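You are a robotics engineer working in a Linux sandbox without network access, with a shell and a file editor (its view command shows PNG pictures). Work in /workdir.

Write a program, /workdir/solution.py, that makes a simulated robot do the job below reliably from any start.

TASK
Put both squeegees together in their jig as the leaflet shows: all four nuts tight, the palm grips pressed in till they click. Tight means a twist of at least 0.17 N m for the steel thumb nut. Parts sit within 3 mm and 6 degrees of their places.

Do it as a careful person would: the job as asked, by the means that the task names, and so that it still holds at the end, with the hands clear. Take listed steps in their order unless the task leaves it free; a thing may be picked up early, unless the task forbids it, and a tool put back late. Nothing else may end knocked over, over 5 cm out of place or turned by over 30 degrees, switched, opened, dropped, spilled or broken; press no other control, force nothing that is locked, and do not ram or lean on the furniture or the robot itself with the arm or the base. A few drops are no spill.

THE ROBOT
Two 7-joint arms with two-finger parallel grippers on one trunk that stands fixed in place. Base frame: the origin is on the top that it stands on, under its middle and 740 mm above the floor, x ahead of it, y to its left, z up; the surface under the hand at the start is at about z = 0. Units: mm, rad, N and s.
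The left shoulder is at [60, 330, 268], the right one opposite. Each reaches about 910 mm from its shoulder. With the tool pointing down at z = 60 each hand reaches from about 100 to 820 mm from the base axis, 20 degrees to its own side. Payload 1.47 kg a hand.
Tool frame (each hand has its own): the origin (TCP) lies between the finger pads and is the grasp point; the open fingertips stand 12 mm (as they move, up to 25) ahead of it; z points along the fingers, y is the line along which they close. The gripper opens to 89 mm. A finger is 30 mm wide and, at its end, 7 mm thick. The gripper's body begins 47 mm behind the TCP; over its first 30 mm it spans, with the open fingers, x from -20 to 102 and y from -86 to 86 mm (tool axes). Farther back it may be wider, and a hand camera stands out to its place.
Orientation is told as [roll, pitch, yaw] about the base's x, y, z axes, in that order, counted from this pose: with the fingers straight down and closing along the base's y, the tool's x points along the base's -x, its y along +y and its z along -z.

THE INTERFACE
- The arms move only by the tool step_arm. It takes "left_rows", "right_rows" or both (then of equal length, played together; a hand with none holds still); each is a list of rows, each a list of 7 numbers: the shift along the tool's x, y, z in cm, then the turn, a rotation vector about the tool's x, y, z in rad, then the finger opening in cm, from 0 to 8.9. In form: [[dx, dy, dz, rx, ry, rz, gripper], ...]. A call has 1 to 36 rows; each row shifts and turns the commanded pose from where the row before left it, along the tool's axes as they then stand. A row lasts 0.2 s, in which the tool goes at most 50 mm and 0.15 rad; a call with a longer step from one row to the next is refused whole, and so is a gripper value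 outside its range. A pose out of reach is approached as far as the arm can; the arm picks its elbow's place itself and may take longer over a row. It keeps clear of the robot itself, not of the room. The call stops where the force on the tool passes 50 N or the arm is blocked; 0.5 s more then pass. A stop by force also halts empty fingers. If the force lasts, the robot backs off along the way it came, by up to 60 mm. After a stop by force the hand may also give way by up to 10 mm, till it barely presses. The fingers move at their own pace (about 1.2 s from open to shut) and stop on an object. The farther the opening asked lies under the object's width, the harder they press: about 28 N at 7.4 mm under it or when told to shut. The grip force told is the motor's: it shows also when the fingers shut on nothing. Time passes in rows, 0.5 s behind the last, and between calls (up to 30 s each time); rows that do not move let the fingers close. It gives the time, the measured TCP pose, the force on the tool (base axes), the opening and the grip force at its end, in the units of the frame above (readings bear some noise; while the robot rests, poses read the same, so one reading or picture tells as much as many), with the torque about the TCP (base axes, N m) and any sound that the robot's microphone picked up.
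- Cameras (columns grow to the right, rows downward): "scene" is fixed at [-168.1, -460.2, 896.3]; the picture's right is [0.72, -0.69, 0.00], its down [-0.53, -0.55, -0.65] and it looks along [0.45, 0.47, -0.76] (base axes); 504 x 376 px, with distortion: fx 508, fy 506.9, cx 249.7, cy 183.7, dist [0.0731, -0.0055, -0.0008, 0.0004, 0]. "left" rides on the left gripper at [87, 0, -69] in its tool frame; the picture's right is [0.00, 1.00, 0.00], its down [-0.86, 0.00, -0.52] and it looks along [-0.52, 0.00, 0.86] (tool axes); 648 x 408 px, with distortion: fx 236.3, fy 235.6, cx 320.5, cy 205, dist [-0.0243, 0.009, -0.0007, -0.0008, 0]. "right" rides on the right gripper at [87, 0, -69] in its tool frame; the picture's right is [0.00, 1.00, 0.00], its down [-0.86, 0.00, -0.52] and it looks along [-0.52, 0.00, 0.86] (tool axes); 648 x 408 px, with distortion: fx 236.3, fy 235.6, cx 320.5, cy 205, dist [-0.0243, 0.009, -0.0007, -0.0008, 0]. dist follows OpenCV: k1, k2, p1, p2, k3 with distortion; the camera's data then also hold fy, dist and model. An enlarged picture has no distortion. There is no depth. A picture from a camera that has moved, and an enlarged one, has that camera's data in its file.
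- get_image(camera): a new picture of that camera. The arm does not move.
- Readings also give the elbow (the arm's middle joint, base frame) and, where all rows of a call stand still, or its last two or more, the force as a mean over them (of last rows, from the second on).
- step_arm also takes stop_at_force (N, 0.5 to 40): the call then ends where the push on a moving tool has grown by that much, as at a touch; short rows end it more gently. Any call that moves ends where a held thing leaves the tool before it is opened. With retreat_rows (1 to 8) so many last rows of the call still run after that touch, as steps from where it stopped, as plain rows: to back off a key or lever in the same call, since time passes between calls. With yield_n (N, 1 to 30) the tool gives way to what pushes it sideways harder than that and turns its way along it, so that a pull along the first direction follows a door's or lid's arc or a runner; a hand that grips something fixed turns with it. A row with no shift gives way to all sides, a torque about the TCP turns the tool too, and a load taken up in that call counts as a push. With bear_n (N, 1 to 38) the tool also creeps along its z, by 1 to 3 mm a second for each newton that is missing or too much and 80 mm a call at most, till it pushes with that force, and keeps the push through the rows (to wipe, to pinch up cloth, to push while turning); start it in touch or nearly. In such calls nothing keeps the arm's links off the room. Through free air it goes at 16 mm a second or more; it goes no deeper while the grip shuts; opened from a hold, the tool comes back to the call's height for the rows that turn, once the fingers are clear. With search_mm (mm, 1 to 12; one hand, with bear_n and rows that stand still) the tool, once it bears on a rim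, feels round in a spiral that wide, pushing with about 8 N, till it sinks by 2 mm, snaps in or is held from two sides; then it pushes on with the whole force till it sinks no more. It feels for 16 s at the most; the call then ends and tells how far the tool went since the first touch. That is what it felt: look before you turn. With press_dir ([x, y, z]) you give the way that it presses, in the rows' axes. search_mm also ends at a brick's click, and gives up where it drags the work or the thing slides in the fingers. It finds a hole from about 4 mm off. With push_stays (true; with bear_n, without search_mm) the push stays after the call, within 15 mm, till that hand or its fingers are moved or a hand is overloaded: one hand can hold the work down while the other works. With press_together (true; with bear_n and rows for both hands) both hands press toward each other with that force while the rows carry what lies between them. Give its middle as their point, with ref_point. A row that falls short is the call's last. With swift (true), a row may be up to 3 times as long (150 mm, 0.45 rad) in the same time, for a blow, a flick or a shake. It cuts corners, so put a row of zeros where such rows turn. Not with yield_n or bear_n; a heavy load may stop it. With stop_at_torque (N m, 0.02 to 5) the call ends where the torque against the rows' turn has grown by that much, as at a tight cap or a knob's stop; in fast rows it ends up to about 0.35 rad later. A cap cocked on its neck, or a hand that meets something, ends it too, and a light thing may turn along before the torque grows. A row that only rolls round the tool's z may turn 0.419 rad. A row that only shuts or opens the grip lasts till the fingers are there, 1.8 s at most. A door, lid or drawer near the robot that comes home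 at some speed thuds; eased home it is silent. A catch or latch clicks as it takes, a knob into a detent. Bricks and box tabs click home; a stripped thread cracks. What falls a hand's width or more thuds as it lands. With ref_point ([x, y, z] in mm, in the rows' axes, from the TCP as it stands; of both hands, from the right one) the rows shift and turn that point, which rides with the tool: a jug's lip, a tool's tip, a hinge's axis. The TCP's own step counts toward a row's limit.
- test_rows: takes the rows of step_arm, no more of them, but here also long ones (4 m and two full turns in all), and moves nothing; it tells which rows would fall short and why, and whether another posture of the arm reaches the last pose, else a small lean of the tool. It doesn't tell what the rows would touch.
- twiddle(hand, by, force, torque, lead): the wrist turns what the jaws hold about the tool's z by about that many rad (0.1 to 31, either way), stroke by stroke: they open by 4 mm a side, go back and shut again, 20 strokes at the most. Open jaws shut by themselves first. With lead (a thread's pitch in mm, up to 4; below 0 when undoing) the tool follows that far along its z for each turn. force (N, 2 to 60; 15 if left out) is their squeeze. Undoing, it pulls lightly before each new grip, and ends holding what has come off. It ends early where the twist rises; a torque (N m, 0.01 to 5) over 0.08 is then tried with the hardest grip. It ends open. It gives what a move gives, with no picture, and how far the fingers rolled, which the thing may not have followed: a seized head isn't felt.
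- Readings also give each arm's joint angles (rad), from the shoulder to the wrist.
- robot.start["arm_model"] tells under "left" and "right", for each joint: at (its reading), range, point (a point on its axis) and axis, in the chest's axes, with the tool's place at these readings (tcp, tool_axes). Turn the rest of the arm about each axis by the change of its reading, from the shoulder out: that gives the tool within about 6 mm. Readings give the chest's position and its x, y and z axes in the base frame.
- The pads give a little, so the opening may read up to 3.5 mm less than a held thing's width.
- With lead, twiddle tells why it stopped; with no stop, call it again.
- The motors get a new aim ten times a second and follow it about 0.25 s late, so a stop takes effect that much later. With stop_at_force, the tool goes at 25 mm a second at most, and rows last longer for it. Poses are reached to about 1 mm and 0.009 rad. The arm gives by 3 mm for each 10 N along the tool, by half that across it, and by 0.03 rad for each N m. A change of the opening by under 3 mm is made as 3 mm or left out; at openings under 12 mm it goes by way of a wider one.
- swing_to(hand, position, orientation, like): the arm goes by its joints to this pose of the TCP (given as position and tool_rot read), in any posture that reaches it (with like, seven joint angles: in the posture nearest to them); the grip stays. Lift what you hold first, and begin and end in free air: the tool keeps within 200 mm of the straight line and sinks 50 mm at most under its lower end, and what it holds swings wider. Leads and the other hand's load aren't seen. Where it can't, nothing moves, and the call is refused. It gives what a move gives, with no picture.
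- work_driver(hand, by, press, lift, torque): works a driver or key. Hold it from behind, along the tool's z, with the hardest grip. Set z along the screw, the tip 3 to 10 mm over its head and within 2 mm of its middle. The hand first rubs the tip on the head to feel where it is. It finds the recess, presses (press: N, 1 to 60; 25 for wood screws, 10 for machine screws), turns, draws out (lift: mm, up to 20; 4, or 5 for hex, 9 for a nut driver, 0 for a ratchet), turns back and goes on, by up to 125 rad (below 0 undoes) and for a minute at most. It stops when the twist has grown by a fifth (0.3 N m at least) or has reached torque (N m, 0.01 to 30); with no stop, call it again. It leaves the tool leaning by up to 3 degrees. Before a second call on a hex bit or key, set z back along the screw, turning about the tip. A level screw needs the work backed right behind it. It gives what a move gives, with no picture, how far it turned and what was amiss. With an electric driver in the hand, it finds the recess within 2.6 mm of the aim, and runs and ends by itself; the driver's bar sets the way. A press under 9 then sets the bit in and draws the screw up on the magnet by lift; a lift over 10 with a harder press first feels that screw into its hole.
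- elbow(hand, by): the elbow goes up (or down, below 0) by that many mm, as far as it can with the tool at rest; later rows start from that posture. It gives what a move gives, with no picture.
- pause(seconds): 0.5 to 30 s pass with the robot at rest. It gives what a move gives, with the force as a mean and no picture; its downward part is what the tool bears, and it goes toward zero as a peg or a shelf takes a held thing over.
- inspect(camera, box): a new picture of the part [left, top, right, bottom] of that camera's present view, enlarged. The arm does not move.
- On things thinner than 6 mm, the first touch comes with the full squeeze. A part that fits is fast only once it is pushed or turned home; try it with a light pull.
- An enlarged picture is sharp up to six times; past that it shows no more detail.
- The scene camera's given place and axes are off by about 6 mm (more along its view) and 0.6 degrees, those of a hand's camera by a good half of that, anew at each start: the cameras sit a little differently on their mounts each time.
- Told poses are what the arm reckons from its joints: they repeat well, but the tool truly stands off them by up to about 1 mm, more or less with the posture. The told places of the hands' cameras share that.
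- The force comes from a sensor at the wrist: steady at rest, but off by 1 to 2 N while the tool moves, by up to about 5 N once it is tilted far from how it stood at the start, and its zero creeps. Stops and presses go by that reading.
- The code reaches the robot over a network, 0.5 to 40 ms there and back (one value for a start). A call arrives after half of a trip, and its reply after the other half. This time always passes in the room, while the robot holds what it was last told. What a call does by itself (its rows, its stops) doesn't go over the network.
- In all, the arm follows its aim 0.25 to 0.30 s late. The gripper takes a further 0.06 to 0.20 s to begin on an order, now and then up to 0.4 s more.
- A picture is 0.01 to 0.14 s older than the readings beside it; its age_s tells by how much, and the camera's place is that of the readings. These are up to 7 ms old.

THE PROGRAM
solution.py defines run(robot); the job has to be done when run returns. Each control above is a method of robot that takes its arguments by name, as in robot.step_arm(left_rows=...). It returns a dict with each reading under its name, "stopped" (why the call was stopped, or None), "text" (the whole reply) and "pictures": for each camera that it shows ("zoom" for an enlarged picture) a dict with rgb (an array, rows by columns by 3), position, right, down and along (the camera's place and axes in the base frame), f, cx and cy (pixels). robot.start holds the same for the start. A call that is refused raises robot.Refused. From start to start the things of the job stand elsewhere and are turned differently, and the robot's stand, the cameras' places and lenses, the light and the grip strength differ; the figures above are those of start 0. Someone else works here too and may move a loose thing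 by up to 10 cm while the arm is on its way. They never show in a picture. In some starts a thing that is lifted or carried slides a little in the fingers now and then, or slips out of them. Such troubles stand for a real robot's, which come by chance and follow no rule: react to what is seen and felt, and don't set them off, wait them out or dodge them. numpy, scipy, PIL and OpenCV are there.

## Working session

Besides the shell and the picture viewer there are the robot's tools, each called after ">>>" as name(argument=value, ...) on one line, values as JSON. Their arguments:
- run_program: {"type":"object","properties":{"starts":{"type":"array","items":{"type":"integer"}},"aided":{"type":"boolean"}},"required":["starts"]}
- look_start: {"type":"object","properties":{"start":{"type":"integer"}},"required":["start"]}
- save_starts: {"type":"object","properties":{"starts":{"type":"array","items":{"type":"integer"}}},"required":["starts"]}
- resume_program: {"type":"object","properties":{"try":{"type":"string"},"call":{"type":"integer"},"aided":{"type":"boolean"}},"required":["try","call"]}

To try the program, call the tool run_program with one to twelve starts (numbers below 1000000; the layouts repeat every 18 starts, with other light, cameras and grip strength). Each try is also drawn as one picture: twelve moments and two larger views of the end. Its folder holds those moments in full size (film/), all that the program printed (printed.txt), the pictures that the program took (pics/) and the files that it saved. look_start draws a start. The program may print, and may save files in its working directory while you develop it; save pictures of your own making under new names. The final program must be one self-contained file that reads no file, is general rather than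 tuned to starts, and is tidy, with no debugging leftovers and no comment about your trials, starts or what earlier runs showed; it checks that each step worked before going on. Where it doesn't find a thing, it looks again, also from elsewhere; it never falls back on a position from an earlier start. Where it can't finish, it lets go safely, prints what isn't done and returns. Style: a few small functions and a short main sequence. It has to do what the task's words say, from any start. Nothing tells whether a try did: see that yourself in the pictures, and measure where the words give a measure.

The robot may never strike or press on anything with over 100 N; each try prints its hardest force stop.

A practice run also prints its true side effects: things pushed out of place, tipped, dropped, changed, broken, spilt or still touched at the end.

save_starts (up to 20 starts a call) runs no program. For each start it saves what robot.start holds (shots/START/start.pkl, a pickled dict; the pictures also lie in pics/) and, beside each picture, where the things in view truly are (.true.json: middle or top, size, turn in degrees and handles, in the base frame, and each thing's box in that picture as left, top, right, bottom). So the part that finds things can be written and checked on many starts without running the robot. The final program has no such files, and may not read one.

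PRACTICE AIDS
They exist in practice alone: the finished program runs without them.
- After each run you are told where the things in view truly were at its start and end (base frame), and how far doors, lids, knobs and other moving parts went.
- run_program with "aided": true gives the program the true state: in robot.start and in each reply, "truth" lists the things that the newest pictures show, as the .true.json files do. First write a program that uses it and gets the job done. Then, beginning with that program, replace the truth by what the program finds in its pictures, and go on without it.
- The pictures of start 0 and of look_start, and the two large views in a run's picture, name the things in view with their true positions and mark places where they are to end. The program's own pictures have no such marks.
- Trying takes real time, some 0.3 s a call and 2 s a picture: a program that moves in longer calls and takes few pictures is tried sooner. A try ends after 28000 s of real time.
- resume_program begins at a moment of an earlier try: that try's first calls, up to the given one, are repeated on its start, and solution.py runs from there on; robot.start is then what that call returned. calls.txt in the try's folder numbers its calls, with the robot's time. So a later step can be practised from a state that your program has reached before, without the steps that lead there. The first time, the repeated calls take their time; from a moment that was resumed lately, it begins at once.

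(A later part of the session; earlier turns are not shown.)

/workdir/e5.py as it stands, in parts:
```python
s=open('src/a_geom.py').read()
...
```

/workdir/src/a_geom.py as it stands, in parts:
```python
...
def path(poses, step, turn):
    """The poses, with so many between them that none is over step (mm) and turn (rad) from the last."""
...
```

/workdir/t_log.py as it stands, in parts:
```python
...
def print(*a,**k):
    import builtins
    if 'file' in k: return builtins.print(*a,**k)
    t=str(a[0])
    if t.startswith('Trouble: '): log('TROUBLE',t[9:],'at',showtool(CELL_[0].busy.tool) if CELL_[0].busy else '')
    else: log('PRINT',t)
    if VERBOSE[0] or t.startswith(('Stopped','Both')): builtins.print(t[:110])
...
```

>>> run_program(starts=[909,910,912,914,916,917,911,906,913,908,915,902])

```text
start 909: the program ran to its end; ended at 2054 s after 858 calls; force stops 0; side effects: none; picture: runs/036_start909/film.png
truly, at the start (base frame, mm): squeegee jig middle [320.0, -70.0, 12.0], turned -90.0 degrees; long squeegee holder middle [488.0, 244.0, 25.0], turned -35.0 degrees; green squeegee rubber middle [339.0, -365.0, 20.0], turned -90.0 degrees; long clamp strip middle [264.0, 225.0, 19.0], turned -90.0 degrees; short squeegee holder middle [467.0, -420.0, 25.0], turned 23.0 degrees; orange squeegee rubber middle [339.0, 225.0, 20.0], turned -90.0 degrees; short clamp strip middle [264.0, -365.0, 19.0], turned -90.0 degrees; steel thumb nut middle [112.0, 203.0, 9.0], turned 61.0 degrees; steel thumb nut middle [195.0, 361.0, 17.0], turned 84.0 degrees; palm grip middle [156.0, 106.0, 16.0], turned -18.0 degrees; steel thumb nut middle [200.0, -410.0, 17.0], turned -90.0 degrees; palm grip middle [215.0, -295.0, 16.0],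 turned -94.0 degrees; leaflet middle [610.0, -72.0, 133.0], turned -89.0 degrees; squeegees parts board middle [330.0, -365.0, 8.0], turned -90.0 degrees; squeegees parts board middle [330.0, 225.0, 8.0], turned -90.0 degrees
truly, at the end (base frame, mm): squeegee jig middle [320.0, -70.0, 12.0], turned -90.0 degrees; long squeegee holder middle [390.0, -69.0, 35.0], turned -90.0 degrees; green squeegee rubber middle [358.0, -70.0, 29.0], turned -90.0 degrees; long clamp strip middle [366.0, -70.0, 38.0], turned -90.0 degrees; short squeegee holder middle [268.0, -70.0, 35.0], turned -90.0 degrees; orange squeegee rubber middle [235.0, -70.0, 29.0], turned -91.0 degrees; short clamp strip middle [245.0, -70.0, 38.0], turned 90.0 degrees; steel thumb nut middle [244.0, -28.0, 51.0], turned 64.0 degrees; steel thumb nut middle [244.0, -112.0, 51.0], turned 4.0 degrees; palm grip middle [285.0, -70.0, 48.0], turned -90.0 degrees; steel thumb nut middle [367.0, -9.0, 51.0], turned -20.0 degrees; steel thumb nut middle [367.0, -129.0, 51.0], turned -59.0 degrees; palm grip middle [407.0, -69.0, 48.0], turned -90.0 degrees; squeegees parts board middle [330.0, -365.0, 8.0], turned -90.0 degrees
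Trouble: the long clamp strip is not fast in its place
Trouble: the thumb nut is not fast in its place
Trouble: the palm grip is no longer where it was
Both squeegees are put together.

start 910: the program ran to its end; ended at 1742 s after 730 calls; force stops 0; side effects: none; picture: runs/036_start910/film.png
truly, at the start (base frame, mm): squeegee jig middle [370.0, -120.0, 12.0], turned -90.0 degrees; long squeegee holder middle [504.0, 217.0, 25.0], turned 73.0 degrees; green squeegee rubber middle [389.0, -415.0, 20.0], turned -90.0 degrees; long clamp strip middle [314.0, 175.0, 19.0], turned -90.0 degrees; short squeegee holder middle [515.0, -466.0, 25.0], turned 33.0 degrees; orange squeegee rubber middle [389.0, 175.0, 20.0], turned -90.0 degrees; short clamp strip middle [314.0, -415.0, 19.0], turned -90.0 degrees; steel thumb nut middle [213.0, 182.0, 17.0], turned -123.0 degrees; steel thumb nut middle [149.0, 209.0, 9.0], turned 94.0 degrees; palm grip middle [185.0, 105.0, 12.0], turned -119.0 degrees; steel thumb nut middle [250.0, -460.0, 17.0], turned -90.0 degrees; steel thumb nut middle [162.0, -553.0, 9.0], turned -44.0 degrees; palm grip middle [246.0, -374.0, 16.0], turned -145.0 degrees; leaflet middle [655.0, -120.0, 133.0], turned -90.0 degrees; squeegees parts board middle [380.0, 175.0, 8.0], turned -90.0 degrees
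truly, at the end (base frame, mm): squeegee jig middle [370.0, -120.0, 12.0], turned -90.0 degrees; long squeegee holder middle [440.0, -119.0, 35.0], turned -90.0 degrees; green squeegee rubber middle [408.0, -119.0, 29.0], turned 90.0 degrees; long clamp strip middle [416.0, -120.0, 38.0], turned -90.0 degrees; short squeegee holder middle [318.0, -120.0, 35.0], turned -90.0 degrees; orange squeegee rubber middle [286.0, -120.0, 29.0], turned -90.0 degrees; short clamp strip middle [295.0, -119.0, 38.0], turned 90.0 degrees; steel thumb nut middle [295.0, -78.0, 51.0], turned -147.0 degrees; steel thumb nut middle [417.0, -59.0, 51.0], turned 89.0 degrees; palm grip middle [457.0, -119.0, 48.0], turned -90.0 degrees; steel thumb nut middle [295.0, -162.0, 51.0], turned -36.0 degrees; steel thumb nut middle [417.0, -179.0, 51.0], turned 37.0 degrees; palm grip middle [335.0, -120.0, 48.0], turned -90.0 degrees; squeegees parts board middle [380.0, -415.0, 8.0], turned -90.0 degrees
Trouble: the green rubber slipped out of the fingers
Both squeegees are put together.

start 912: the program ran to its end; ended at 1739 s after 741 calls; force stops 0; side effects: none; picture: runs/036_start912/film.png
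truly, at the start (base frame, mm): squeegee jig middle [320.0, 330.0, 12.0], turned -90.0 degrees; long squeegee holder middle [514.0, 731.0, 24.0], turned 130.0 degrees; green squeegee rubber middle [339.0, 35.0, 20.0], turned -90.0 degrees; long clamp strip middle [264.0, 625.0, 19.0], turned -90.0 degrees; short squeegee holder middle [451.0, -49.0, 25.0], turned 116.0 degrees; orange squeegee rubber middle [339.0, 625.0, 20.0], turned -90.0 degrees; short clamp strip middle [264.0, 35.0, 19.0], turned -90.0 degrees; steel thumb nut middle [99.0, 689.0, 9.0], turned 23.0 degrees; steel thumb nut middle [24.0, 731.0, 9.0], turned 110.0 degrees; palm grip middle [72.0, 540.0, 8.0], turned 77.0 degrees; steel thumb nut middle [200.0, -10.0, 17.0], turned -90.0 degrees; steel thumb nut middle [113.0, -104.0, 9.0], turned 90.0 degrees; palm grip middle [202.0, 80.0, 16.0], turned -90.0 degrees; squeegees parts board middle [330.0, 35.0, 8.0], turned -90.0 degrees; leaflet middle [610.0, 323.0, 133.0], turned -89.0 degrees; squeegees parts board middle [330.0, 625.0, 8.0], turned -90.0 degrees
truly, at the end (base frame, mm): squeegee jig middle [320.0, 330.0, 12.0], turned -90.0 degrees; long squeegee holder middle [390.0, 329.0, 35.0], turned -90.0 degrees; green squeegee rubber middle [358.0, 330.0, 29.0], turned -90.0 degrees; long clamp strip middle [366.0, 329.0, 38.0], turned 90.0 degrees; short squeegee holder middle [268.0, 330.0, 35.0], turned -90.0 degrees; orange squeegee rubber middle [235.0, 331.0, 29.0], turned -90.0 degrees; short clamp strip middle [244.0, 330.0, 38.0], turned -90.0 degrees; steel thumb nut middle [367.0, 389.0, 51.0], turned -95.0 degrees; steel thumb nut middle [245.0, 372.0, 51.0], turned 6.0 degrees; palm grip middle [285.0, 330.0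, 48.0], turned -90.0 degrees; steel thumb nut middle [245.0, 288.0, 51.0], turned -50.0 degrees; steel thumb nut middle [367.0, 269.0, 51.0], turned 170.0 degrees; palm grip middle [407.0, 329.0, 48.0], turned -90.0 degrees; squeegees parts board middle [330.0, 625.0, 8.0], turned -90.0 degrees
Trouble: the long clamp strip slipped out of the fingers
Trouble: the thumb nut is no longer where it was
Trouble: the thumb nut slipped out of the fingers
Both squeegees are put together.

start 914: the program ran to its end; ended at 1700 s after 751 calls; force stops 0; side effects: none; picture: runs/036_start914/film.png
truly, at the start (base frame, mm): squeegee jig middle [370.0, -20.0, 12.0], turned -90.0 degrees; long squeegee holder middle [502.0, 332.0, 25.0], turned 95.0 degrees; green squeegee rubber middle [389.0, -315.0, 20.0], turned -90.0 degrees; long clamp strip middle [314.0, 275.0, 19.0], turned -90.0 degrees; short squeegee holder middle [488.0, -315.0, 25.0], turned -90.0 degrees; orange squeegee rubber middle [389.0, 275.0, 20.0], turned -90.0 degrees; short clamp strip middle [314.0, -315.0, 19.0], turned -90.0 degrees; steel thumb nut middle [174.0, 315.0, 9.0], turned 129.0 degrees; steel thumb nut middle [186.0, 253.0, 9.0], turned -80.0 degrees; palm grip middle [130.0, 188.0, 8.0], turned -31.0 degrees; steel thumb nut middle [250.0, -360.0, 17.0], turned -90.0 degrees; palm grip middle [250.0, -245.0, 16.0], turned -90.0 degrees; leaflet middle [655.0, -20.0, 133.0], turned -90.0 degrees; squeegees parts board middle [380.0, 275.0, 8.0], turned -90.0 degrees; squeegees parts board middle [380.0, -315.0, 8.0], turned -90.0 degrees
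truly, at the end (base frame, mm): squeegee jig middle [370.0, -20.0, 12.0], turned -90.0 degrees; long squeegee holder middle [440.0, -19.0, 35.0], turned -90.0 degrees; green squeegee rubber middle [408.0, -19.0, 29.0], turned -90.0 degrees; long clamp strip middle [417.0, -19.0, 38.0], turned -90.0 degrees; short squeegee holder middle [318.0, -19.0, 35.0], turned -90.0 degrees; orange squeegee rubber middle [286.0, -19.0, 29.0], turned -90.0 degrees; short clamp strip middle [295.0, -19.0, 38.0], turned -90.0 degrees; steel thumb nut middle [295.0, -61.0, 51.0], turned 61.0 degrees; steel thumb nut middle [416.0, 41.0, 51.0], turned -91.0 degrees; palm grip middle [457.0, -19.0, 48.0], turned -90.0 degrees; steel thumb nut middle [417.0, -79.0, 51.0], turned -62.0 degrees; steel thumb nut middle [295.0, 23.0, 51.0], turned -106.0 degrees; palm grip middle [335.0, -19.0, 48.0], turned -90.0 degrees
Both squeegees are put together.

start 916: the program ran to its end; ended at 1735 s after 710 calls; force stops 0; side effects: none; picture: runs/036_start916/film.png
truly, at the start (base frame, mm): squeegee jig middle [370.0, 280.0, 12.0], turned -90.0 degrees; long squeegee holder middle [494.0, 628.0, 25.0], turned -103.0 degrees; green squeegee rubber middle [389.0, -15.0, 20.0], turned -90.0 degrees; long clamp strip middle [314.0, 575.0, 19.0], turned -90.0 degrees; short squeegee holder middle [488.0, -85.0, 25.0], turned -74.0 degrees; orange squeegee rubber middle [389.0, 575.0, 20.0], turned -90.0 degrees; short clamp strip middle [314.0, -15.0, 19.0], turned -90.0 degrees; steel thumb nut middle [83.0, 520.0, 9.0], turned -147.0 degrees; steel thumb nut middle [70.0, 671.0, 9.0], turned 6.0 degrees; palm grip middle [243.0, 461.0, 16.0], turned 113.0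 degrees; steel thumb nut middle [250.0, -60.0, 17.0], turned -90.0 degrees; steel thumb nut middle [116.0, -191.0, 9.0], turned -13.0 degrees; palm grip middle [250.0, 55.0, 16.0], turned -90.0 degrees; squeegees parts board middle [380.0, 575.0, 8.0], turned -90.0 degrees; squeegees parts board middle [380.0, -15.0, 8.0], turned -90.0 degrees; leaflet middle [655.0, 280.0, 133.0], turned -90.0 degrees
truly, at the end (base frame, mm): squeegee jig middle [370.0, 280.0, 12.0], turned -90.0 degrees; long squeegee holder middle [440.0, 280.0, 35.0], turned -90.0 degrees; green squeegee rubber middle [408.0, 279.0, 29.0], turned -90.0 degrees; long clamp strip middle [416.0, 280.0, 38.0], turned 90.0 degrees; short squeegee holder middle [318.0, 280.0, 35.0], turned -90.0 degrees; orange squeegee rubber middle [286.0, 279.0, 29.0], turned -90.0 degrees; short clamp strip middle [295.0, 280.0, 38.0], turned -90.0 degrees; steel thumb nut middle [416.0, 220.0, 51.0], turned 90.0 degrees; steel thumb nut middle [416.0, 340.0, 51.0], turned -91.0 degrees; palm grip middle [335.0, 280.0, 48.0], turned -90.0 degrees; steel thumb nut middle [294.0, 322.0, 51.0], turned -34.0 degrees; steel thumb nut middle [294.0, 238.0, 51.0], turned -34.0 degrees; palm grip middle [457.0, 280.0, 48.0], turned -90.0 degrees; squeegees parts board middle [380.0, 575.0, 8.0], turned -90.0 degrees
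Trouble: the long holder slipped out of the fingers
Trouble: the palm grip slipped out of the fingers
Both squeegees are put together.

start 917: the program ran to its end; ended at 1730 s after 733 calls; force stops 0; side effects: none; picture: runs/036_start917/film.png
truly, at the start (base frame, mm): squeegee jig middle [290.0, -25.0, 12.0], turned 0.0 degrees; long squeegee holder middle [547.0, 307.0, 25.0], turned -125.0 degrees; green squeegee rubber middle [389.0, -315.0, 20.0], turned -90.0 degrees; long clamp strip middle [314.0, 275.0, 19.0], turned -90.0 degrees; short squeegee holder middle [489.0, -416.0, 25.0], turned -77.0 degrees; orange squeegee rubber middle [389.0, 275.0, 20.0], turned -90.0 degrees; short clamp strip middle [314.0, -315.0, 19.0], turned -90.0 degrees; steel thumb nut middle [255.0, 374.0, 17.0], turned 71.0 degrees; steel thumb nut middle [231.0, 270.0, 17.0], turned 106.0 degrees; palm grip middle [110.0, 171.0, 8.0], turned 34.0 degrees; steel thumb nut middle [250.0, -360.0, 17.0], turned -90.0 degrees; palm grip middle [250.0, -245.0, 16.0], turned -90.0 degrees; squeegees parts board middle [380.0, -315.0, 8.0], turned -90.0 degrees; squeegees parts board middle [380.0, 275.0, 8.0], turned -90.0 degrees; leaflet middle [655.0, -20.0, 133.0], turned -90.0 degrees
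truly, at the end (base frame, mm): squeegee jig middle [290.0, -25.0, 12.0], turned 0.0 degrees; long squeegee holder middle [290.0, 44.0, 35.0], turned 0.0 degrees; green squeegee rubber middle [290.0, 12.0, 29.0], turned 1.0 degrees; long clamp strip middle [290.0, 21.0, 38.0], turned 1.0 degrees; short squeegee holder middle [291.0, -77.0, 35.0], turned 0.0 degrees; orange squeegee rubber middle [291.0, -109.0, 29.0], turned 0.0 degrees; short clamp strip middle [291.0, -100.0, 38.0], turned -180.0 degrees; steel thumb nut middle [333.0, -100.0, 51.0], turned -13.0 degrees; steel thumb nut middle [249.0, -101.0, 51.0], turned 59.0 degrees; palm grip middle [290.0, 61.0, 48.0], turned -180.0 degrees; steel thumb nut middle [350.0, 21.0, 51.0], turned -31.0 degrees; steel thumb nut middle [230.0, 20.0, 51.0], turned 71.0 degrees; palm grip middle [291.0, -60.0, 48.0], turned -180.0 degrees
Both squeegees are put together.

start 911: the program ran to its end; ended at 1905 s after 864 calls; force stops 0; side effects: none; picture: runs/036_start911/film.png
truly, at the start (base frame, mm): squeegee jig middle [370.0, -120.0, 12.0], turned -90.0 degrees; long squeegee holder middle [562.0, 303.0, 24.0], turned 134.0 degrees; green squeegee rubber middle [389.0, -415.0, 20.0], turned -90.0 degrees; long clamp strip middle [314.0, 175.0, 19.0], turned -90.0 degrees; short squeegee holder middle [517.0, -499.0, 25.0], turned 16.0 degrees; orange squeegee rubber middle [389.0, 175.0, 20.0], turned -90.0 degrees; short clamp strip middle [314.0, -415.0, 19.0], turned -90.0 degrees; steel thumb nut middle [105.0, 242.0, 9.0], turned -142.0 degrees; steel thumb nut middle [121.0, 192.0, 9.0], turned 11.0 degrees; palm grip middle [116.0, 87.0, 8.0], turned 118.0 degrees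; steel thumb nut middle [250.0, -460.0, 17.0], turned -90.0 degrees; steel thumb nut middle [142.0, -573.0, 9.0], turned -52.0 degrees; palm grip middle [250.0, -345.0, 16.0], turned -90.0 degrees; squeegees parts board middle [380.0, -415.0, 8.0], turned -90.0 degrees; leaflet middle [658.0, -124.0, 133.0], turned -91.0 degrees; squeegees parts board middle [380.0, 175.0, 8.0], turned -90.0 degrees
truly, at the end (base frame, mm): squeegee jig middle [370.0, -120.0, 12.0], turned -90.0 degrees; long squeegee holder middle [440.0, -119.0, 35.0], turned -90.0 degrees; green squeegee rubber middle [408.0, -120.0, 29.0], turned -90.0 degrees; long clamp strip middle [416.0, -119.0, 38.0], turned -90.0 degrees; short squeegee holder middle [318.0, -119.0, 35.0], turned -90.0 degrees; orange squeegee rubber middle [286.0, -120.0, 29.0], turned -90.0 degrees; short clamp strip middle [294.0, -119.0, 38.0], turned 90.0 degrees; steel thumb nut middle [295.0, -161.0, 51.0], turned -176.0 degrees; steel thumb nut middle [295.0, -77.0, 51.0], turned 18.0 degrees; palm grip middle [335.0, -119.0, 48.0], turned 90.0 degrees; steel thumb nut middle [416.0, -59.0, 51.0], turned -36.0 degrees; steel thumb nut middle [417.0, -179.0, 51.0], turned 39.0 degrees; palm grip middle [457.0, -119.0, 48.0], turned -90.0 degrees; squeegees parts board middle [380.0, -415.0, 8.0], turned -90.0 degrees
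Trouble: the green rubber slipped out of the fingers
Trouble: the thumb nut slipped out of the fingers
Both squeegees are put together.

start 906: the program ran to its end; ended at 1867 s after 825 calls; force stops 0; side effects: none; picture: runs/036_start906/film.png
truly, at the start (base frame, mm): squeegee jig middle [370.0, -20.0, 12.0], turned -90.0 degrees; long squeegee holder middle [475.0, 305.0, 25.0], turned -88.0 degrees; green squeegee rubber middle [389.0, -315.0, 20.0], turned -90.0 degrees; long clamp strip middle [302.0, 300.0, 19.0], turned -88.0 degrees; short squeegee holder middle [501.0, -398.0, 25.0], turned 67.0 degrees; orange squeegee rubber middle [377.0, 302.0, 20.0], turned -88.0 degrees; short clamp strip middle [314.0, -315.0, 19.0], turned -90.0 degrees; steel thumb nut middle [72.0, 224.0, 9.0], turned 167.0 degrees; steel thumb nut middle [205.0, 353.0, 17.0], turned -126.0 degrees; palm grip middle [215.0, 200.0, 16.0], turned -3.0 degrees; steel thumb nut middle [247.0, -341.0, 17.0], turned -25.0 degrees; steel thumb nut middle [217.0, -423.0, 17.0], turned -113.0 degrees; palm grip middle [250.0, -245.0, 16.0], turned -90.0 degrees; squeegees parts board middle [368.0, 302.0, 8.0], turned -88.0 degrees; squeegees parts board middle [380.0, -315.0, 8.0], turned -90.0 degrees; leaflet middle [655.0, -20.0, 133.0], turned -90.0 degrees
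truly, at the end (base frame, mm): squeegee jig middle [370.0, -20.0, 12.0], turned -90.0 degrees; long squeegee holder middle [440.0, -20.0, 35.0], turned -90.0 degrees; green squeegee rubber middle [408.0, -20.0, 29.0], turned -90.0 degrees; long clamp strip middle [416.0, -21.0, 38.0], turned -90.0 degrees; short squeegee holder middle [317.0, -19.0, 35.0], turned -90.0 degrees; orange squeegee rubber middle [286.0, -19.0, 29.0], turned -90.0 degrees; short clamp strip middle [293.0, -20.0, 38.0], turned -90.0 degrees; steel thumb nut middle [294.0, -61.0, 51.0], turned 172.0 degrees; steel thumb nut middle [294.0, 23.0, 51.0], turned 167.0 degrees; palm grip middle [457.0, -20.0, 48.0], turned -90.0 degrees; steel thumb nut middle [416.0, -80.0, 51.0], turned 8.0 degrees; steel thumb nut middle [416.0, 40.0, 51.0], turned -34.0 degrees; palm grip middle [334.0, -19.0, 48.0], turned -90.0 degrees
Trouble: the thumb nut slipped out of the fingers
Trouble: the thumb nut slipped out of the fingers
Trouble: the right arm falls short of its goal
Both squeegees are put together.

start 913: the program ran to its end; ended at 2149 s after 876 calls; force stops 0; side effects: none; picture: runs/036_start913/film.png
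truly, at the start (base frame, mm): squeegee jig middle [370.0, -20.0, 12.0], turned -90.0 degrees; long squeegee holder middle [541.0, 345.0, 25.0], turned 149.0 degrees; green squeegee rubber middle [389.0, -315.0, 20.0], turned -90.0 degrees; long clamp strip middle [314.0, 275.0, 19.0], turned -90.0 degrees; short squeegee holder middle [538.0, -369.0, 25.0], turned 126.0 degrees; orange squeegee rubber middle [389.0, 275.0, 20.0], turned -90.0 degrees; short clamp strip middle [314.0, -315.0, 19.0], turned -90.0 degrees; steel thumb nut middle [137.0, 387.0, 9.0], turned -105.0 degrees; steel thumb nut middle [271.0, 280.0, 17.0], turned -4.0 degrees; palm grip middle [227.0, 151.0, 16.0], turned -76.0 degrees; steel thumb nut middle [250.0, -360.0, 17.0], turned -90.0 degrees; steel thumb nut middle [128.0, -401.0, 9.0], turned -91.0 degrees; palm grip middle [250.0, -245.0, 16.0], turned -90.0 degrees; squeegees parts board middle [380.0, -315.0, 8.0], turned -90.0 degrees; leaflet middle [659.0, -29.0, 133.0], turned -90.0 degrees; squeegees parts board middle [380.0, 275.0, 8.0], turned -90.0 degrees
truly, at the end (base frame, mm): squeegee jig middle [370.0, -20.0, 12.0], turned -90.0 degrees; long squeegee holder middle [440.0, -20.0, 35.0], turned -90.0 degrees; green squeegee rubber middle [408.0, -20.0, 29.0], turned -90.0 degrees; long clamp strip middle [417.0, -20.0, 38.0], turned -90.0 degrees; short squeegee holder middle [318.0, -19.0, 35.0], turned -90.0 degrees; orange squeegee rubber middle [286.0, -19.0, 29.0], turned -90.0 degrees; short clamp strip middle [295.0, -19.0, 38.0], turned -90.0 degrees; steel thumb nut middle [294.0, -62.0, 51.0], turned 143.0 degrees; steel thumb nut middle [417.0, 40.0, 51.0], turned -26.0 degrees; palm grip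 middle [457.0, -20.0, 48.0], turned -90.0 degrees; steel thumb nut middle [416.0, -80.0, 51.0], turned -1.0 degrees; steel thumb nut middle [294.0, 22.0, 51.0], turned 1.0 degrees; palm grip middle [335.0, -19.0, 48.0], turned -90.0 degrees
Trouble: the green rubber slipped out of the fingers
Trouble: the thumb nut slipped out of the fingers
Trouble: the thumb nut is no longer where it was
Trouble: the thumb nut is not fast in its place
Both squeegees are put together.

start 908: the program ran to its end; ended at 2749 s after 1238 calls; force stops 0; side effects: none; picture: runs/036_start908/film.png
truly, at the start (base frame, mm): squeegee jig middle [258.0, -74.0, 12.0], turned 84.0 degrees; long squeegee holder middle [437.0, 225.0, 25.0], turned -90.0 degrees; green squeegee rubber middle [339.0, -365.0, 20.0], turned -90.0 degrees; long clamp strip middle [264.0, 225.0, 19.0], turned -90.0 degrees; short squeegee holder middle [438.0, -365.0, 25.0], turned -90.0 degrees; orange squeegee rubber middle [339.0, 225.0, 20.0], turned -90.0 degrees; short clamp strip middle [264.0, -365.0, 19.0], turned -90.0 degrees; steel thumb nut middle [138.0, 204.0, 11.0], turned 79.0 degrees; steel thumb nut middle [76.0, 220.0, 9.0], turned -170.0 degrees; palm grip middle [242.0, 369.0, 16.0], turned -178.0 degrees; steel thumb nut middle [210.0, -374.0, 17.0], turned 51.0 degrees; palm grip middle [200.0, -295.0, 16.0], turned -90.0 degrees; squeegees parts board middle [330.0, -365.0, 8.0], turned -90.0 degrees; leaflet middle [605.0, -70.0, 133.0], turned -90.0 degrees; squeegees parts board middle [330.0, 225.0, 8.0], turned -90.0 degrees
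truly, at the end (base frame, mm): squeegee jig middle [258.0, -74.0, 12.0], turned 84.0 degrees; long squeegee holder middle [189.0, -65.0, 35.0], turned 84.0 degrees; green squeegee rubber middle [222.0, -69.0, 29.0], turned 83.0 degrees; long clamp strip middle [214.0, -68.0, 38.0], turned -96.0 degrees; short squeegee holder middle [310.0, -80.0, 35.0], turned 84.0 degrees; orange squeegee rubber middle [343.0, -84.0, 29.0], turned 84.0 degrees; short clamp strip middle [334.0, -83.0, 38.0], turned 84.0 degrees; steel thumb nut middle [329.0, -125.0, 51.0], turned -1.0 degrees; steel thumb nut middle [206.0, -128.0, 51.0], turned -161.0 degrees; palm grip middle [293.0, -78.0, 48.0], turned 84.0 degrees; steel thumb nut middle [220.0, -9.0, 51.0], turned 75.0 degrees; steel thumb nut middle [338.0, -41.0, 51.0], turned 178.0 degrees; palm grip middle [173.0, -64.0, 48.0], turned -96.0 degrees; squeegees parts board middle [330.0, -365.0, 8.0], turned -90.0 degrees
Trouble: the green rubber is not fast in its place
Trouble: the green rubber is no longer where it was
Trouble: the green rubber is not fast in its place
Trouble: the green rubber is not fast in its place
Trouble: the green rubber is not fast in its place
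Trouble: the green rubber is not fast in its place
Trouble: the green rubber is not fast in its place
Trouble: the green rubber is not fast in its place
Trouble: the green rubber slipped out of the fingers
Trouble: the short clamp strip slipped out of the fingers
Trouble: something is in the way of the fingers at the short clamp strip
Trouble: something is in the way of the fingers at the short clamp strip
Both squeegees are put together.

start 915: the program ran to its end; ended at 1801 s after 780 calls; force stops 0; side effects: none; picture: runs/036_start915/film.png
truly, at the start (base frame, mm): squeegee jig middle [320.0, -70.0, 12.0], turned -90.0 degrees; long squeegee holder middle [437.0, 225.0, 25.0], turned -90.0 degrees; green squeegee rubber middle [339.0, -365.0, 20.0], turned -90.0 degrees; long clamp strip middle [264.0, 225.0, 19.0], turned -90.0 degrees; short squeegee holder middle [448.0, -409.0, 25.0], turned -109.0 degrees; orange squeegee rubber middle [339.0, 225.0, 20.0], turned -90.0 degrees; short clamp strip middle [264.0, -365.0, 19.0], turned -90.0 degrees; steel thumb nut middle [163.0, 367.0, 17.0], turned 61.0 degrees; palm grip middle [156.0, 106.0, 15.0], turned -105.0 degrees; steel thumb nut middle [200.0, -368.0, 17.0], turned -11.0 degrees; steel thumb nut middle [145.0, -454.0, 11.0], turned 89.0 degrees; palm grip middle [200.0, -295.0, 16.0], turned -90.0 degrees; squeegees parts board middle [330.0, -365.0, 8.0], turned -90.0 degrees; leaflet middle [608.0, -58.0, 133.0], turned -89.0 degrees; squeegees parts board middle [330.0, 225.0, 8.0], turned -90.0 degrees
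truly, at the end (base frame, mm): squeegee jig middle [320.0, -70.0, 12.0], turned -90.0 degrees; long squeegee holder middle [390.0, -69.0, 35.0], turned -90.0 degrees; green squeegee rubber middle [358.0, -69.0, 29.0], turned -90.0 degrees; long clamp strip middle [366.0, -69.0, 38.0], turned -90.0 degrees; short squeegee holder middle [268.0, -69.0, 35.0], turned -90.0 degrees; orange squeegee rubber middle [235.0, -69.0, 29.0], turned -90.0 degrees; short clamp strip middle [244.0, -69.0, 38.0], turned 90.0 degrees; steel thumb nut middle [244.0, -112.0, 51.0], turned 61.0 degrees; palm grip middle [407.0, -69.0, 48.0], turned -90.0 degrees; steel thumb nut middle [367.0, -129.0, 51.0], turned -42.0 degrees; steel thumb nut middle [367.0, -9.0, 51.0], turned -141.0 degrees; palm grip middle [285.0, -69.0, 48.0], turned -90.0 degrees; squeegees parts board middle [330.0, -365.0, 8.0], turned -90.0 degrees
Both squeegees are put together.

start 902: the program ran to its end; ended at 1776 s after 754 calls; force stops 0; side effects: none; picture: runs/036_start902/film.png
truly, at the start (base frame, mm): squeegee jig middle [370.0, -120.0, 12.0], turned -90.0 degrees; long squeegee holder middle [564.0, 241.0, 24.0], turned 121.0 degrees; green squeegee rubber middle [389.0, -415.0, 20.0], turned -90.0 degrees; long clamp strip middle [314.0, 175.0, 19.0], turned -90.0 degrees; short squeegee holder middle [514.0, -542.0, 25.0], turned 68.0 degrees; orange squeegee rubber middle [389.0, 175.0, 20.0], turned -90.0 degrees; short clamp strip middle [314.0, -415.0, 19.0], turned -90.0 degrees; steel thumb nut middle [107.0, 187.0, 9.0], turned -119.0 degrees; steel thumb nut middle [197.0, 299.0, 11.0], turned 87.0 degrees; palm grip middle [242.0, 57.0, 16.0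], turned 8.0 degrees; steel thumb nut middle [255.0, -426.0, 17.0], turned 169.0 degrees; palm grip middle [250.0, -345.0, 16.0], turned -90.0 degrees; leaflet middle [655.0, -120.0, 133.0], turned -90.0 degrees; squeegees parts board middle [380.0, -415.0, 8.0], turned -90.0 degrees; squeegees parts board middle [380.0, 175.0, 8.0], turned -90.0 degrees
truly, at the end (base frame, mm): squeegee jig middle [370.0, -120.0, 12.0], turned -90.0 degrees; long squeegee holder middle [440.0, -120.0, 35.0], turned -90.0 degrees; green squeegee rubber middle [408.0, -120.0, 29.0], turned -90.0 degrees; long clamp strip middle [416.0, -120.0, 38.0], turned -90.0 degrees; short squeegee holder middle [318.0, -119.0, 35.0], turned -90.0 degrees; orange squeegee rubber middle [286.0, -120.0, 29.0], turned -90.0 degrees; short clamp strip middle [294.0, -119.0, 38.0], turned 90.0 degrees; steel thumb nut middle [417.0, -60.0, 51.0], turned -103.0 degrees; steel thumb nut middle [417.0, -180.0, 51.0], turned -116.0 degrees; palm grip middle [335.0, -119.0, 48.0], turned 90.0 degrees; steel thumb nut middle [294.0, -162.0, 51.0], turned -144.0 degrees; steel thumb nut middle [294.0, -78.0, 51.0], turned 172.0 degrees; palm grip middle [457.0, -120.0, 48.0], turned 90.0 degrees; squeegees parts board middle [380.0, -415.0, 8.0], turned -90.0 degrees
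Trouble: the right arm does not get down far enough
Both squeegees are put together.
```

View /workdir/runs/036_start915/film.png

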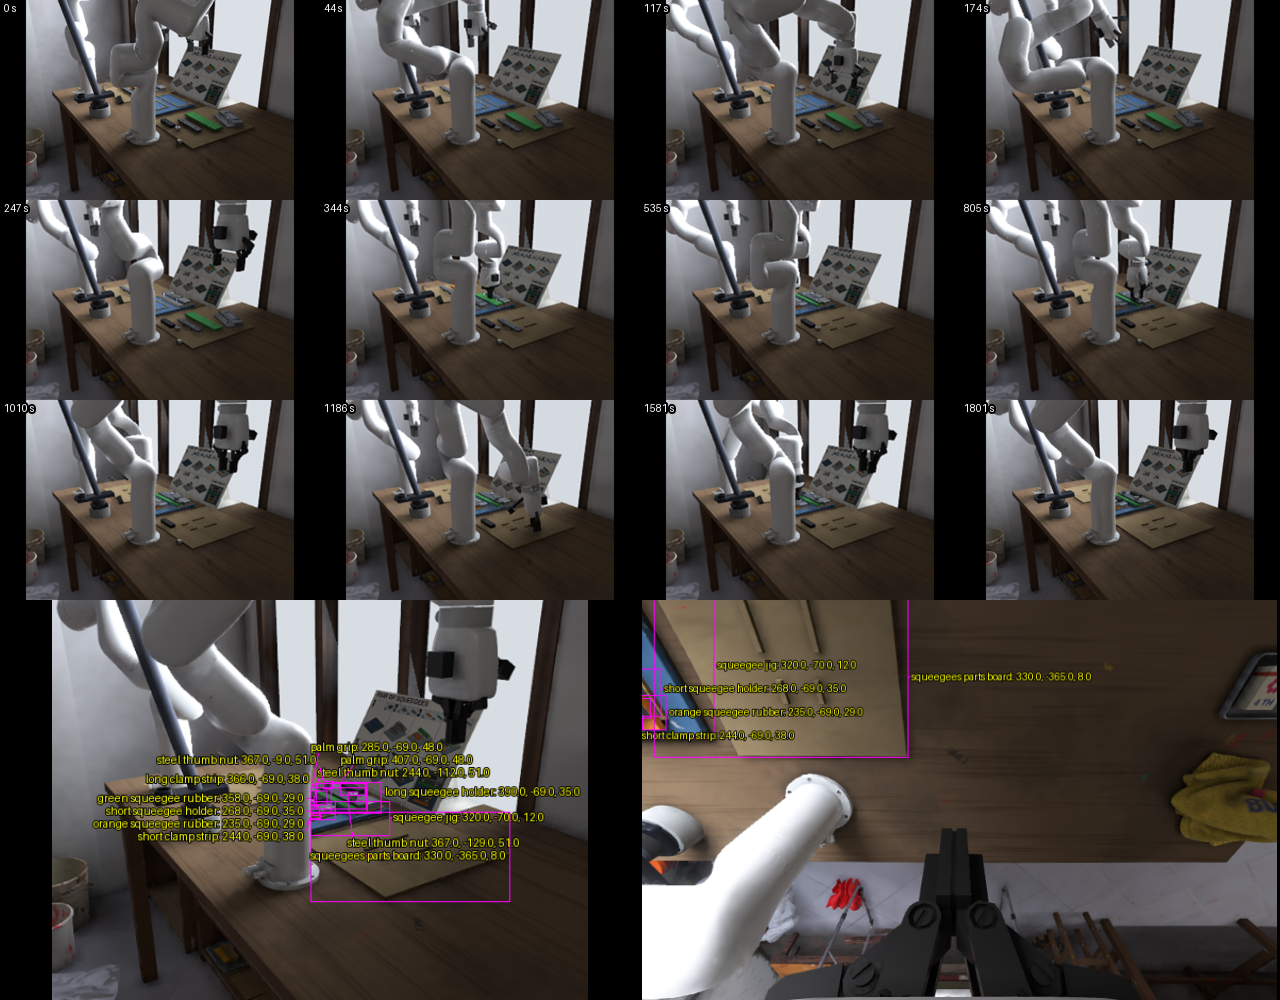

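```bash
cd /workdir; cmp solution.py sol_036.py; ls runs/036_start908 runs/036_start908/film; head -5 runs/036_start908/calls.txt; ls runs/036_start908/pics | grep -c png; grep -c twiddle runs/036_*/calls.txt
```

```text
runs/036_start908:
calls.txt
film
film.png
pics
printed.txt
solution.py

runs/036_start908/film:
00_0s.png
01_74s.png
02_117s.png
03_221s.png
04_370s.png
05_541s.png
06_892s.png
07_1177s.png
08_1453s.png
09_1854s.png
10_2247s.png
11_2749s.png
1 1.4 s step_arm
2 2.8 s step_arm
3 2.8 s test_rows
4 9.2 s step_arm
5 9.2 s test_rows
247
runs/036_start902/calls.txt:16
runs/036_start906/calls.txt:16
runs/036_start908/calls.txt:16
runs/036_start909/calls.txt:20
runs/036_start910/calls.txt:16
runs/036_start911/calls.txt:16
runs/036_start912/calls.txt:16
runs/036_start913/calls.txt:23
runs/036_start914/calls.txt:16
runs/036_start915/calls.txt:18
runs/036_start916/calls.txt:16
runs/036_start917/calls.txt:16
```

```bash
cd /workdir && cat > last.py <<'E'
import glob,os,sys,cv2,numpy as np
def files(run):
    calls=[int(l.split()[0]) for l in open(f'runs/{run}/calls.txt') if l.split()[-1]=='inspect']
    fs=sorted(glob.glob(f'runs/{run}/pics/*zoom.png'),key=lambda f:int(os.path.basename(f).split('_')[0]))
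    return list(zip(calls[::-1],fs[::-1]))[::-1]
def sheet(items,cols,name,w=400,h=252):
    ims=[]
    for label,f in items:
        im=cv2.resize(cv2.imread(f),(w,h),interpolation=cv2.INTER_AREA); cv2.putText(im,label,(3,14),0,0.5,(0,0,255),2); ims.append(im)
    while len(ims)%cols: ims.append(np.zeros_like(ims[0]))
    cv2.imwrite(name,np.vstack([np.hstack(ims[k:k+cols]) for k in range(0,len(ims),cols)]))
if __name__=='__main__':
    runs=sorted(d[5:] for d in glob.glob(f'runs/{sys.argv[1]}_*'))
    sheet([(r,files(r)[-2][1]) for r in runs],3,'v/m1.png',460,290)
E
python last.py 036; python - <<'E'
from last import *
F=files('036_start908'); sel=[(str(c),f) for c,f in F if 185<c<560]
print([s[0] for s in sel]); sheet(sel[:30],5,'v/m2.png',320,202); sheet(sel[30:60],5,'v/m3.png',320,202)
E
```

```text
['186', '190', '194', '207', '209', '213', '215', '222', '231', '235', '239', '260', '262', '265', '267', '271', '273', '277', '279', '286', '290', '292', '296', '298', '315', '317', '320', '322', '325', '327', '330', '332', '347', '349', '352', '354', '357', '361', '364', '367', '372', '375', '378', '382', '386', '388', '392', '394', '411', '413', '416', '418', '421', '423', '426', '428', '443', '445', '448', '450', '453', '455', '458', '460', '463', '465', '468', '470', '473', '476', '479', '483', '488', '492', '495', '499', '503', '505', '509', '511', '528', '530', '533', '535', '538', '540', '543', '545']
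```

View /workdir/v/m1.png

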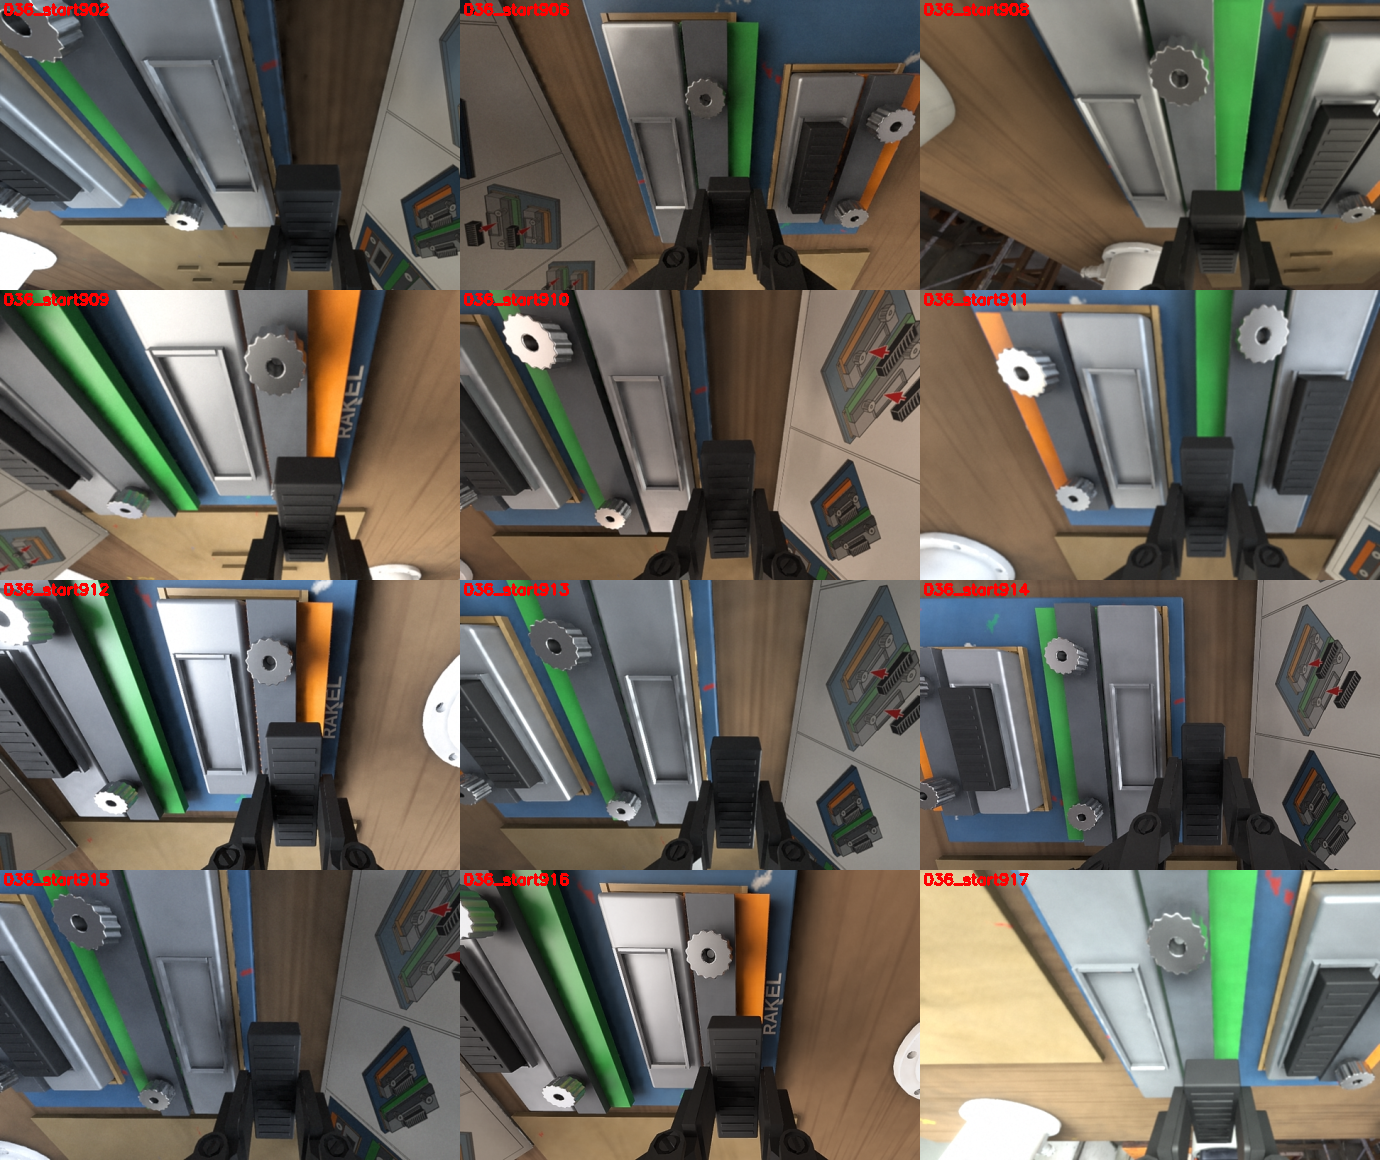

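View /workdir/v/m2.png

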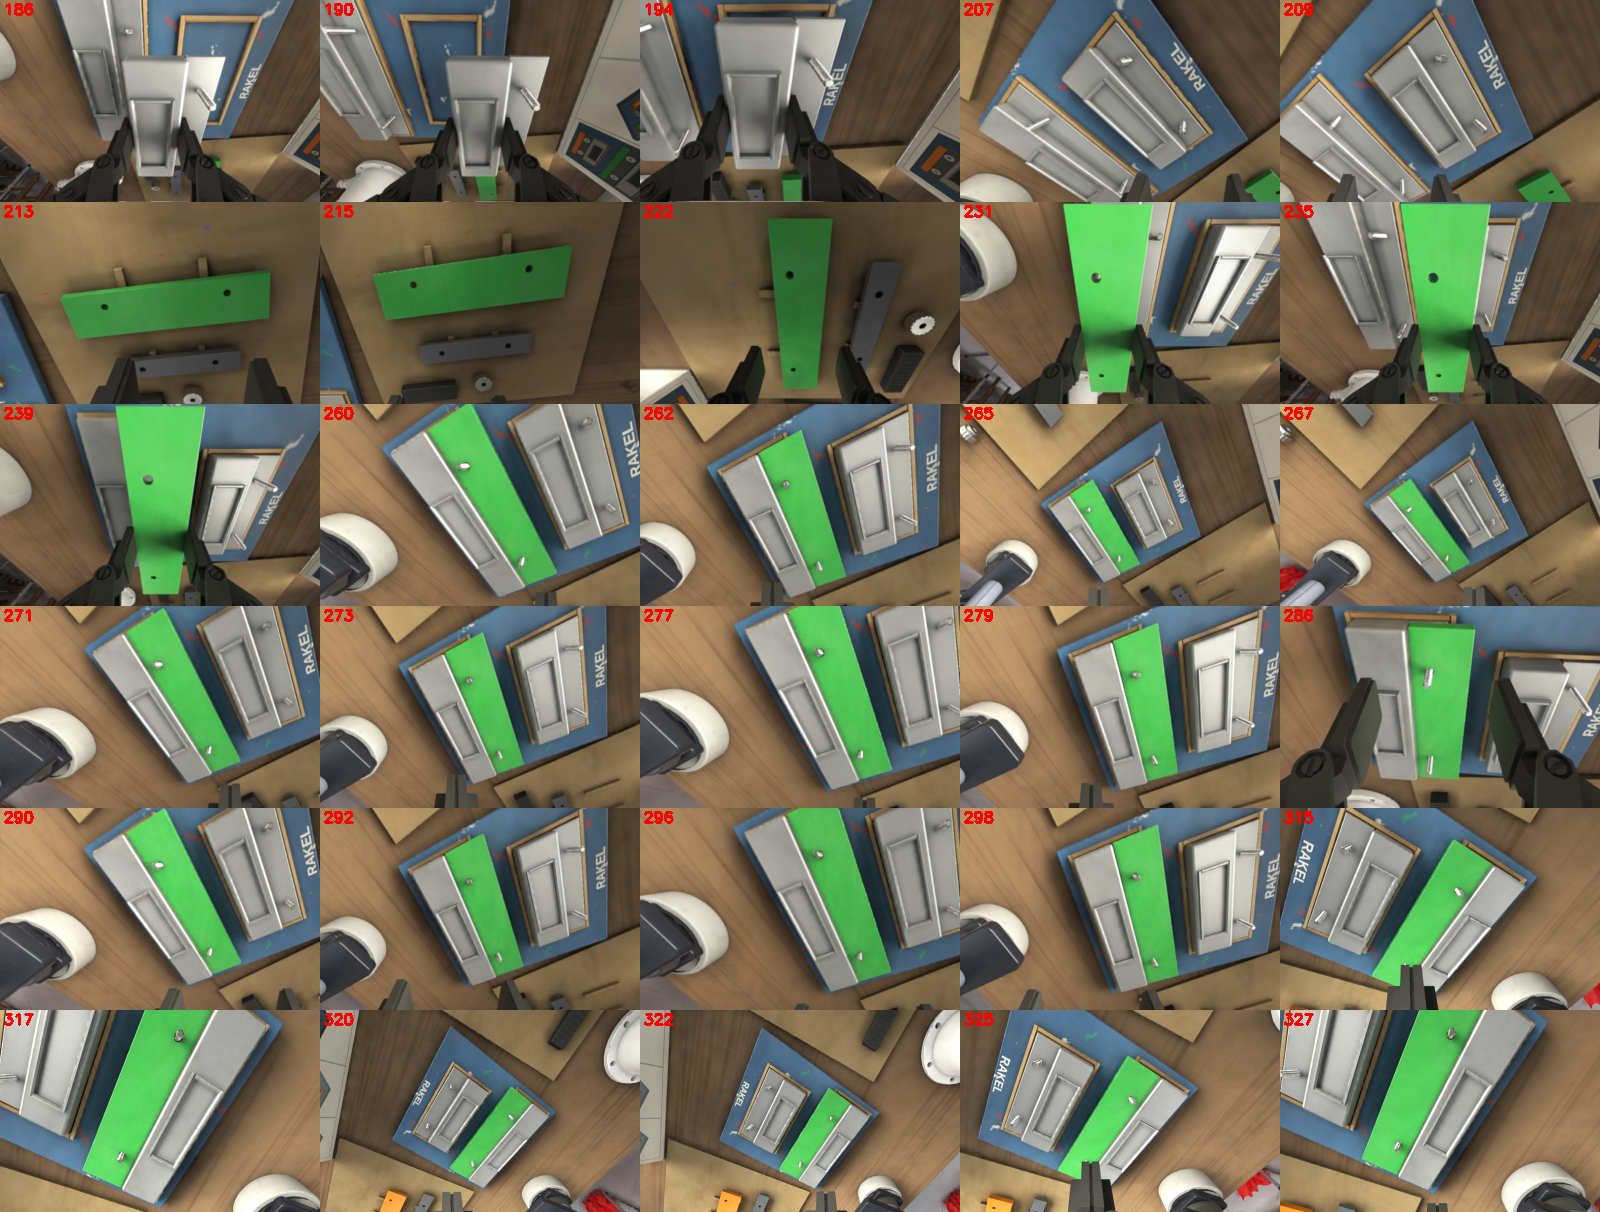

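```bash
cd /workdir && cmp solution.py sol_036.py && echo same && wc -l solution.py && ls runs | tail -15 && ls runs/036_start915 && ls runs/036_start915/pics | tail -30 && cat runs/036_start915/printed.txt | tail -20
```

```text
same
1791 solution.py
035_start731
035_start733
035_start735
036_start902
036_start906
036_start908
036_start909
036_start910
036_start911
036_start912
036_start913
036_start914
036_start915
036_start916
036_start917
calls.txt
film
film.png
pics
printed.txt
solution.py
732_zoom.json
732_zoom.png
751_zoom.json
751_zoom.png
753_zoom.json
753_zoom.png
758_zoom.json
758_zoom.png
760_zoom.json
760_zoom.png
767_zoom.json
767_zoom.png
778_zoom.json
778_zoom.png
781_zoom.json
781_zoom.png
784_zoom.json
784_zoom.png
801_zoom.json
801_zoom.png
803_zoom.json
803_zoom.png
810_zoom.json
810_zoom.png
818_zoom.json
818_zoom.png
821_zoom.json
821_zoom.png
824_zoom.json
824_zoom.png
Both squeegees are put together.
```

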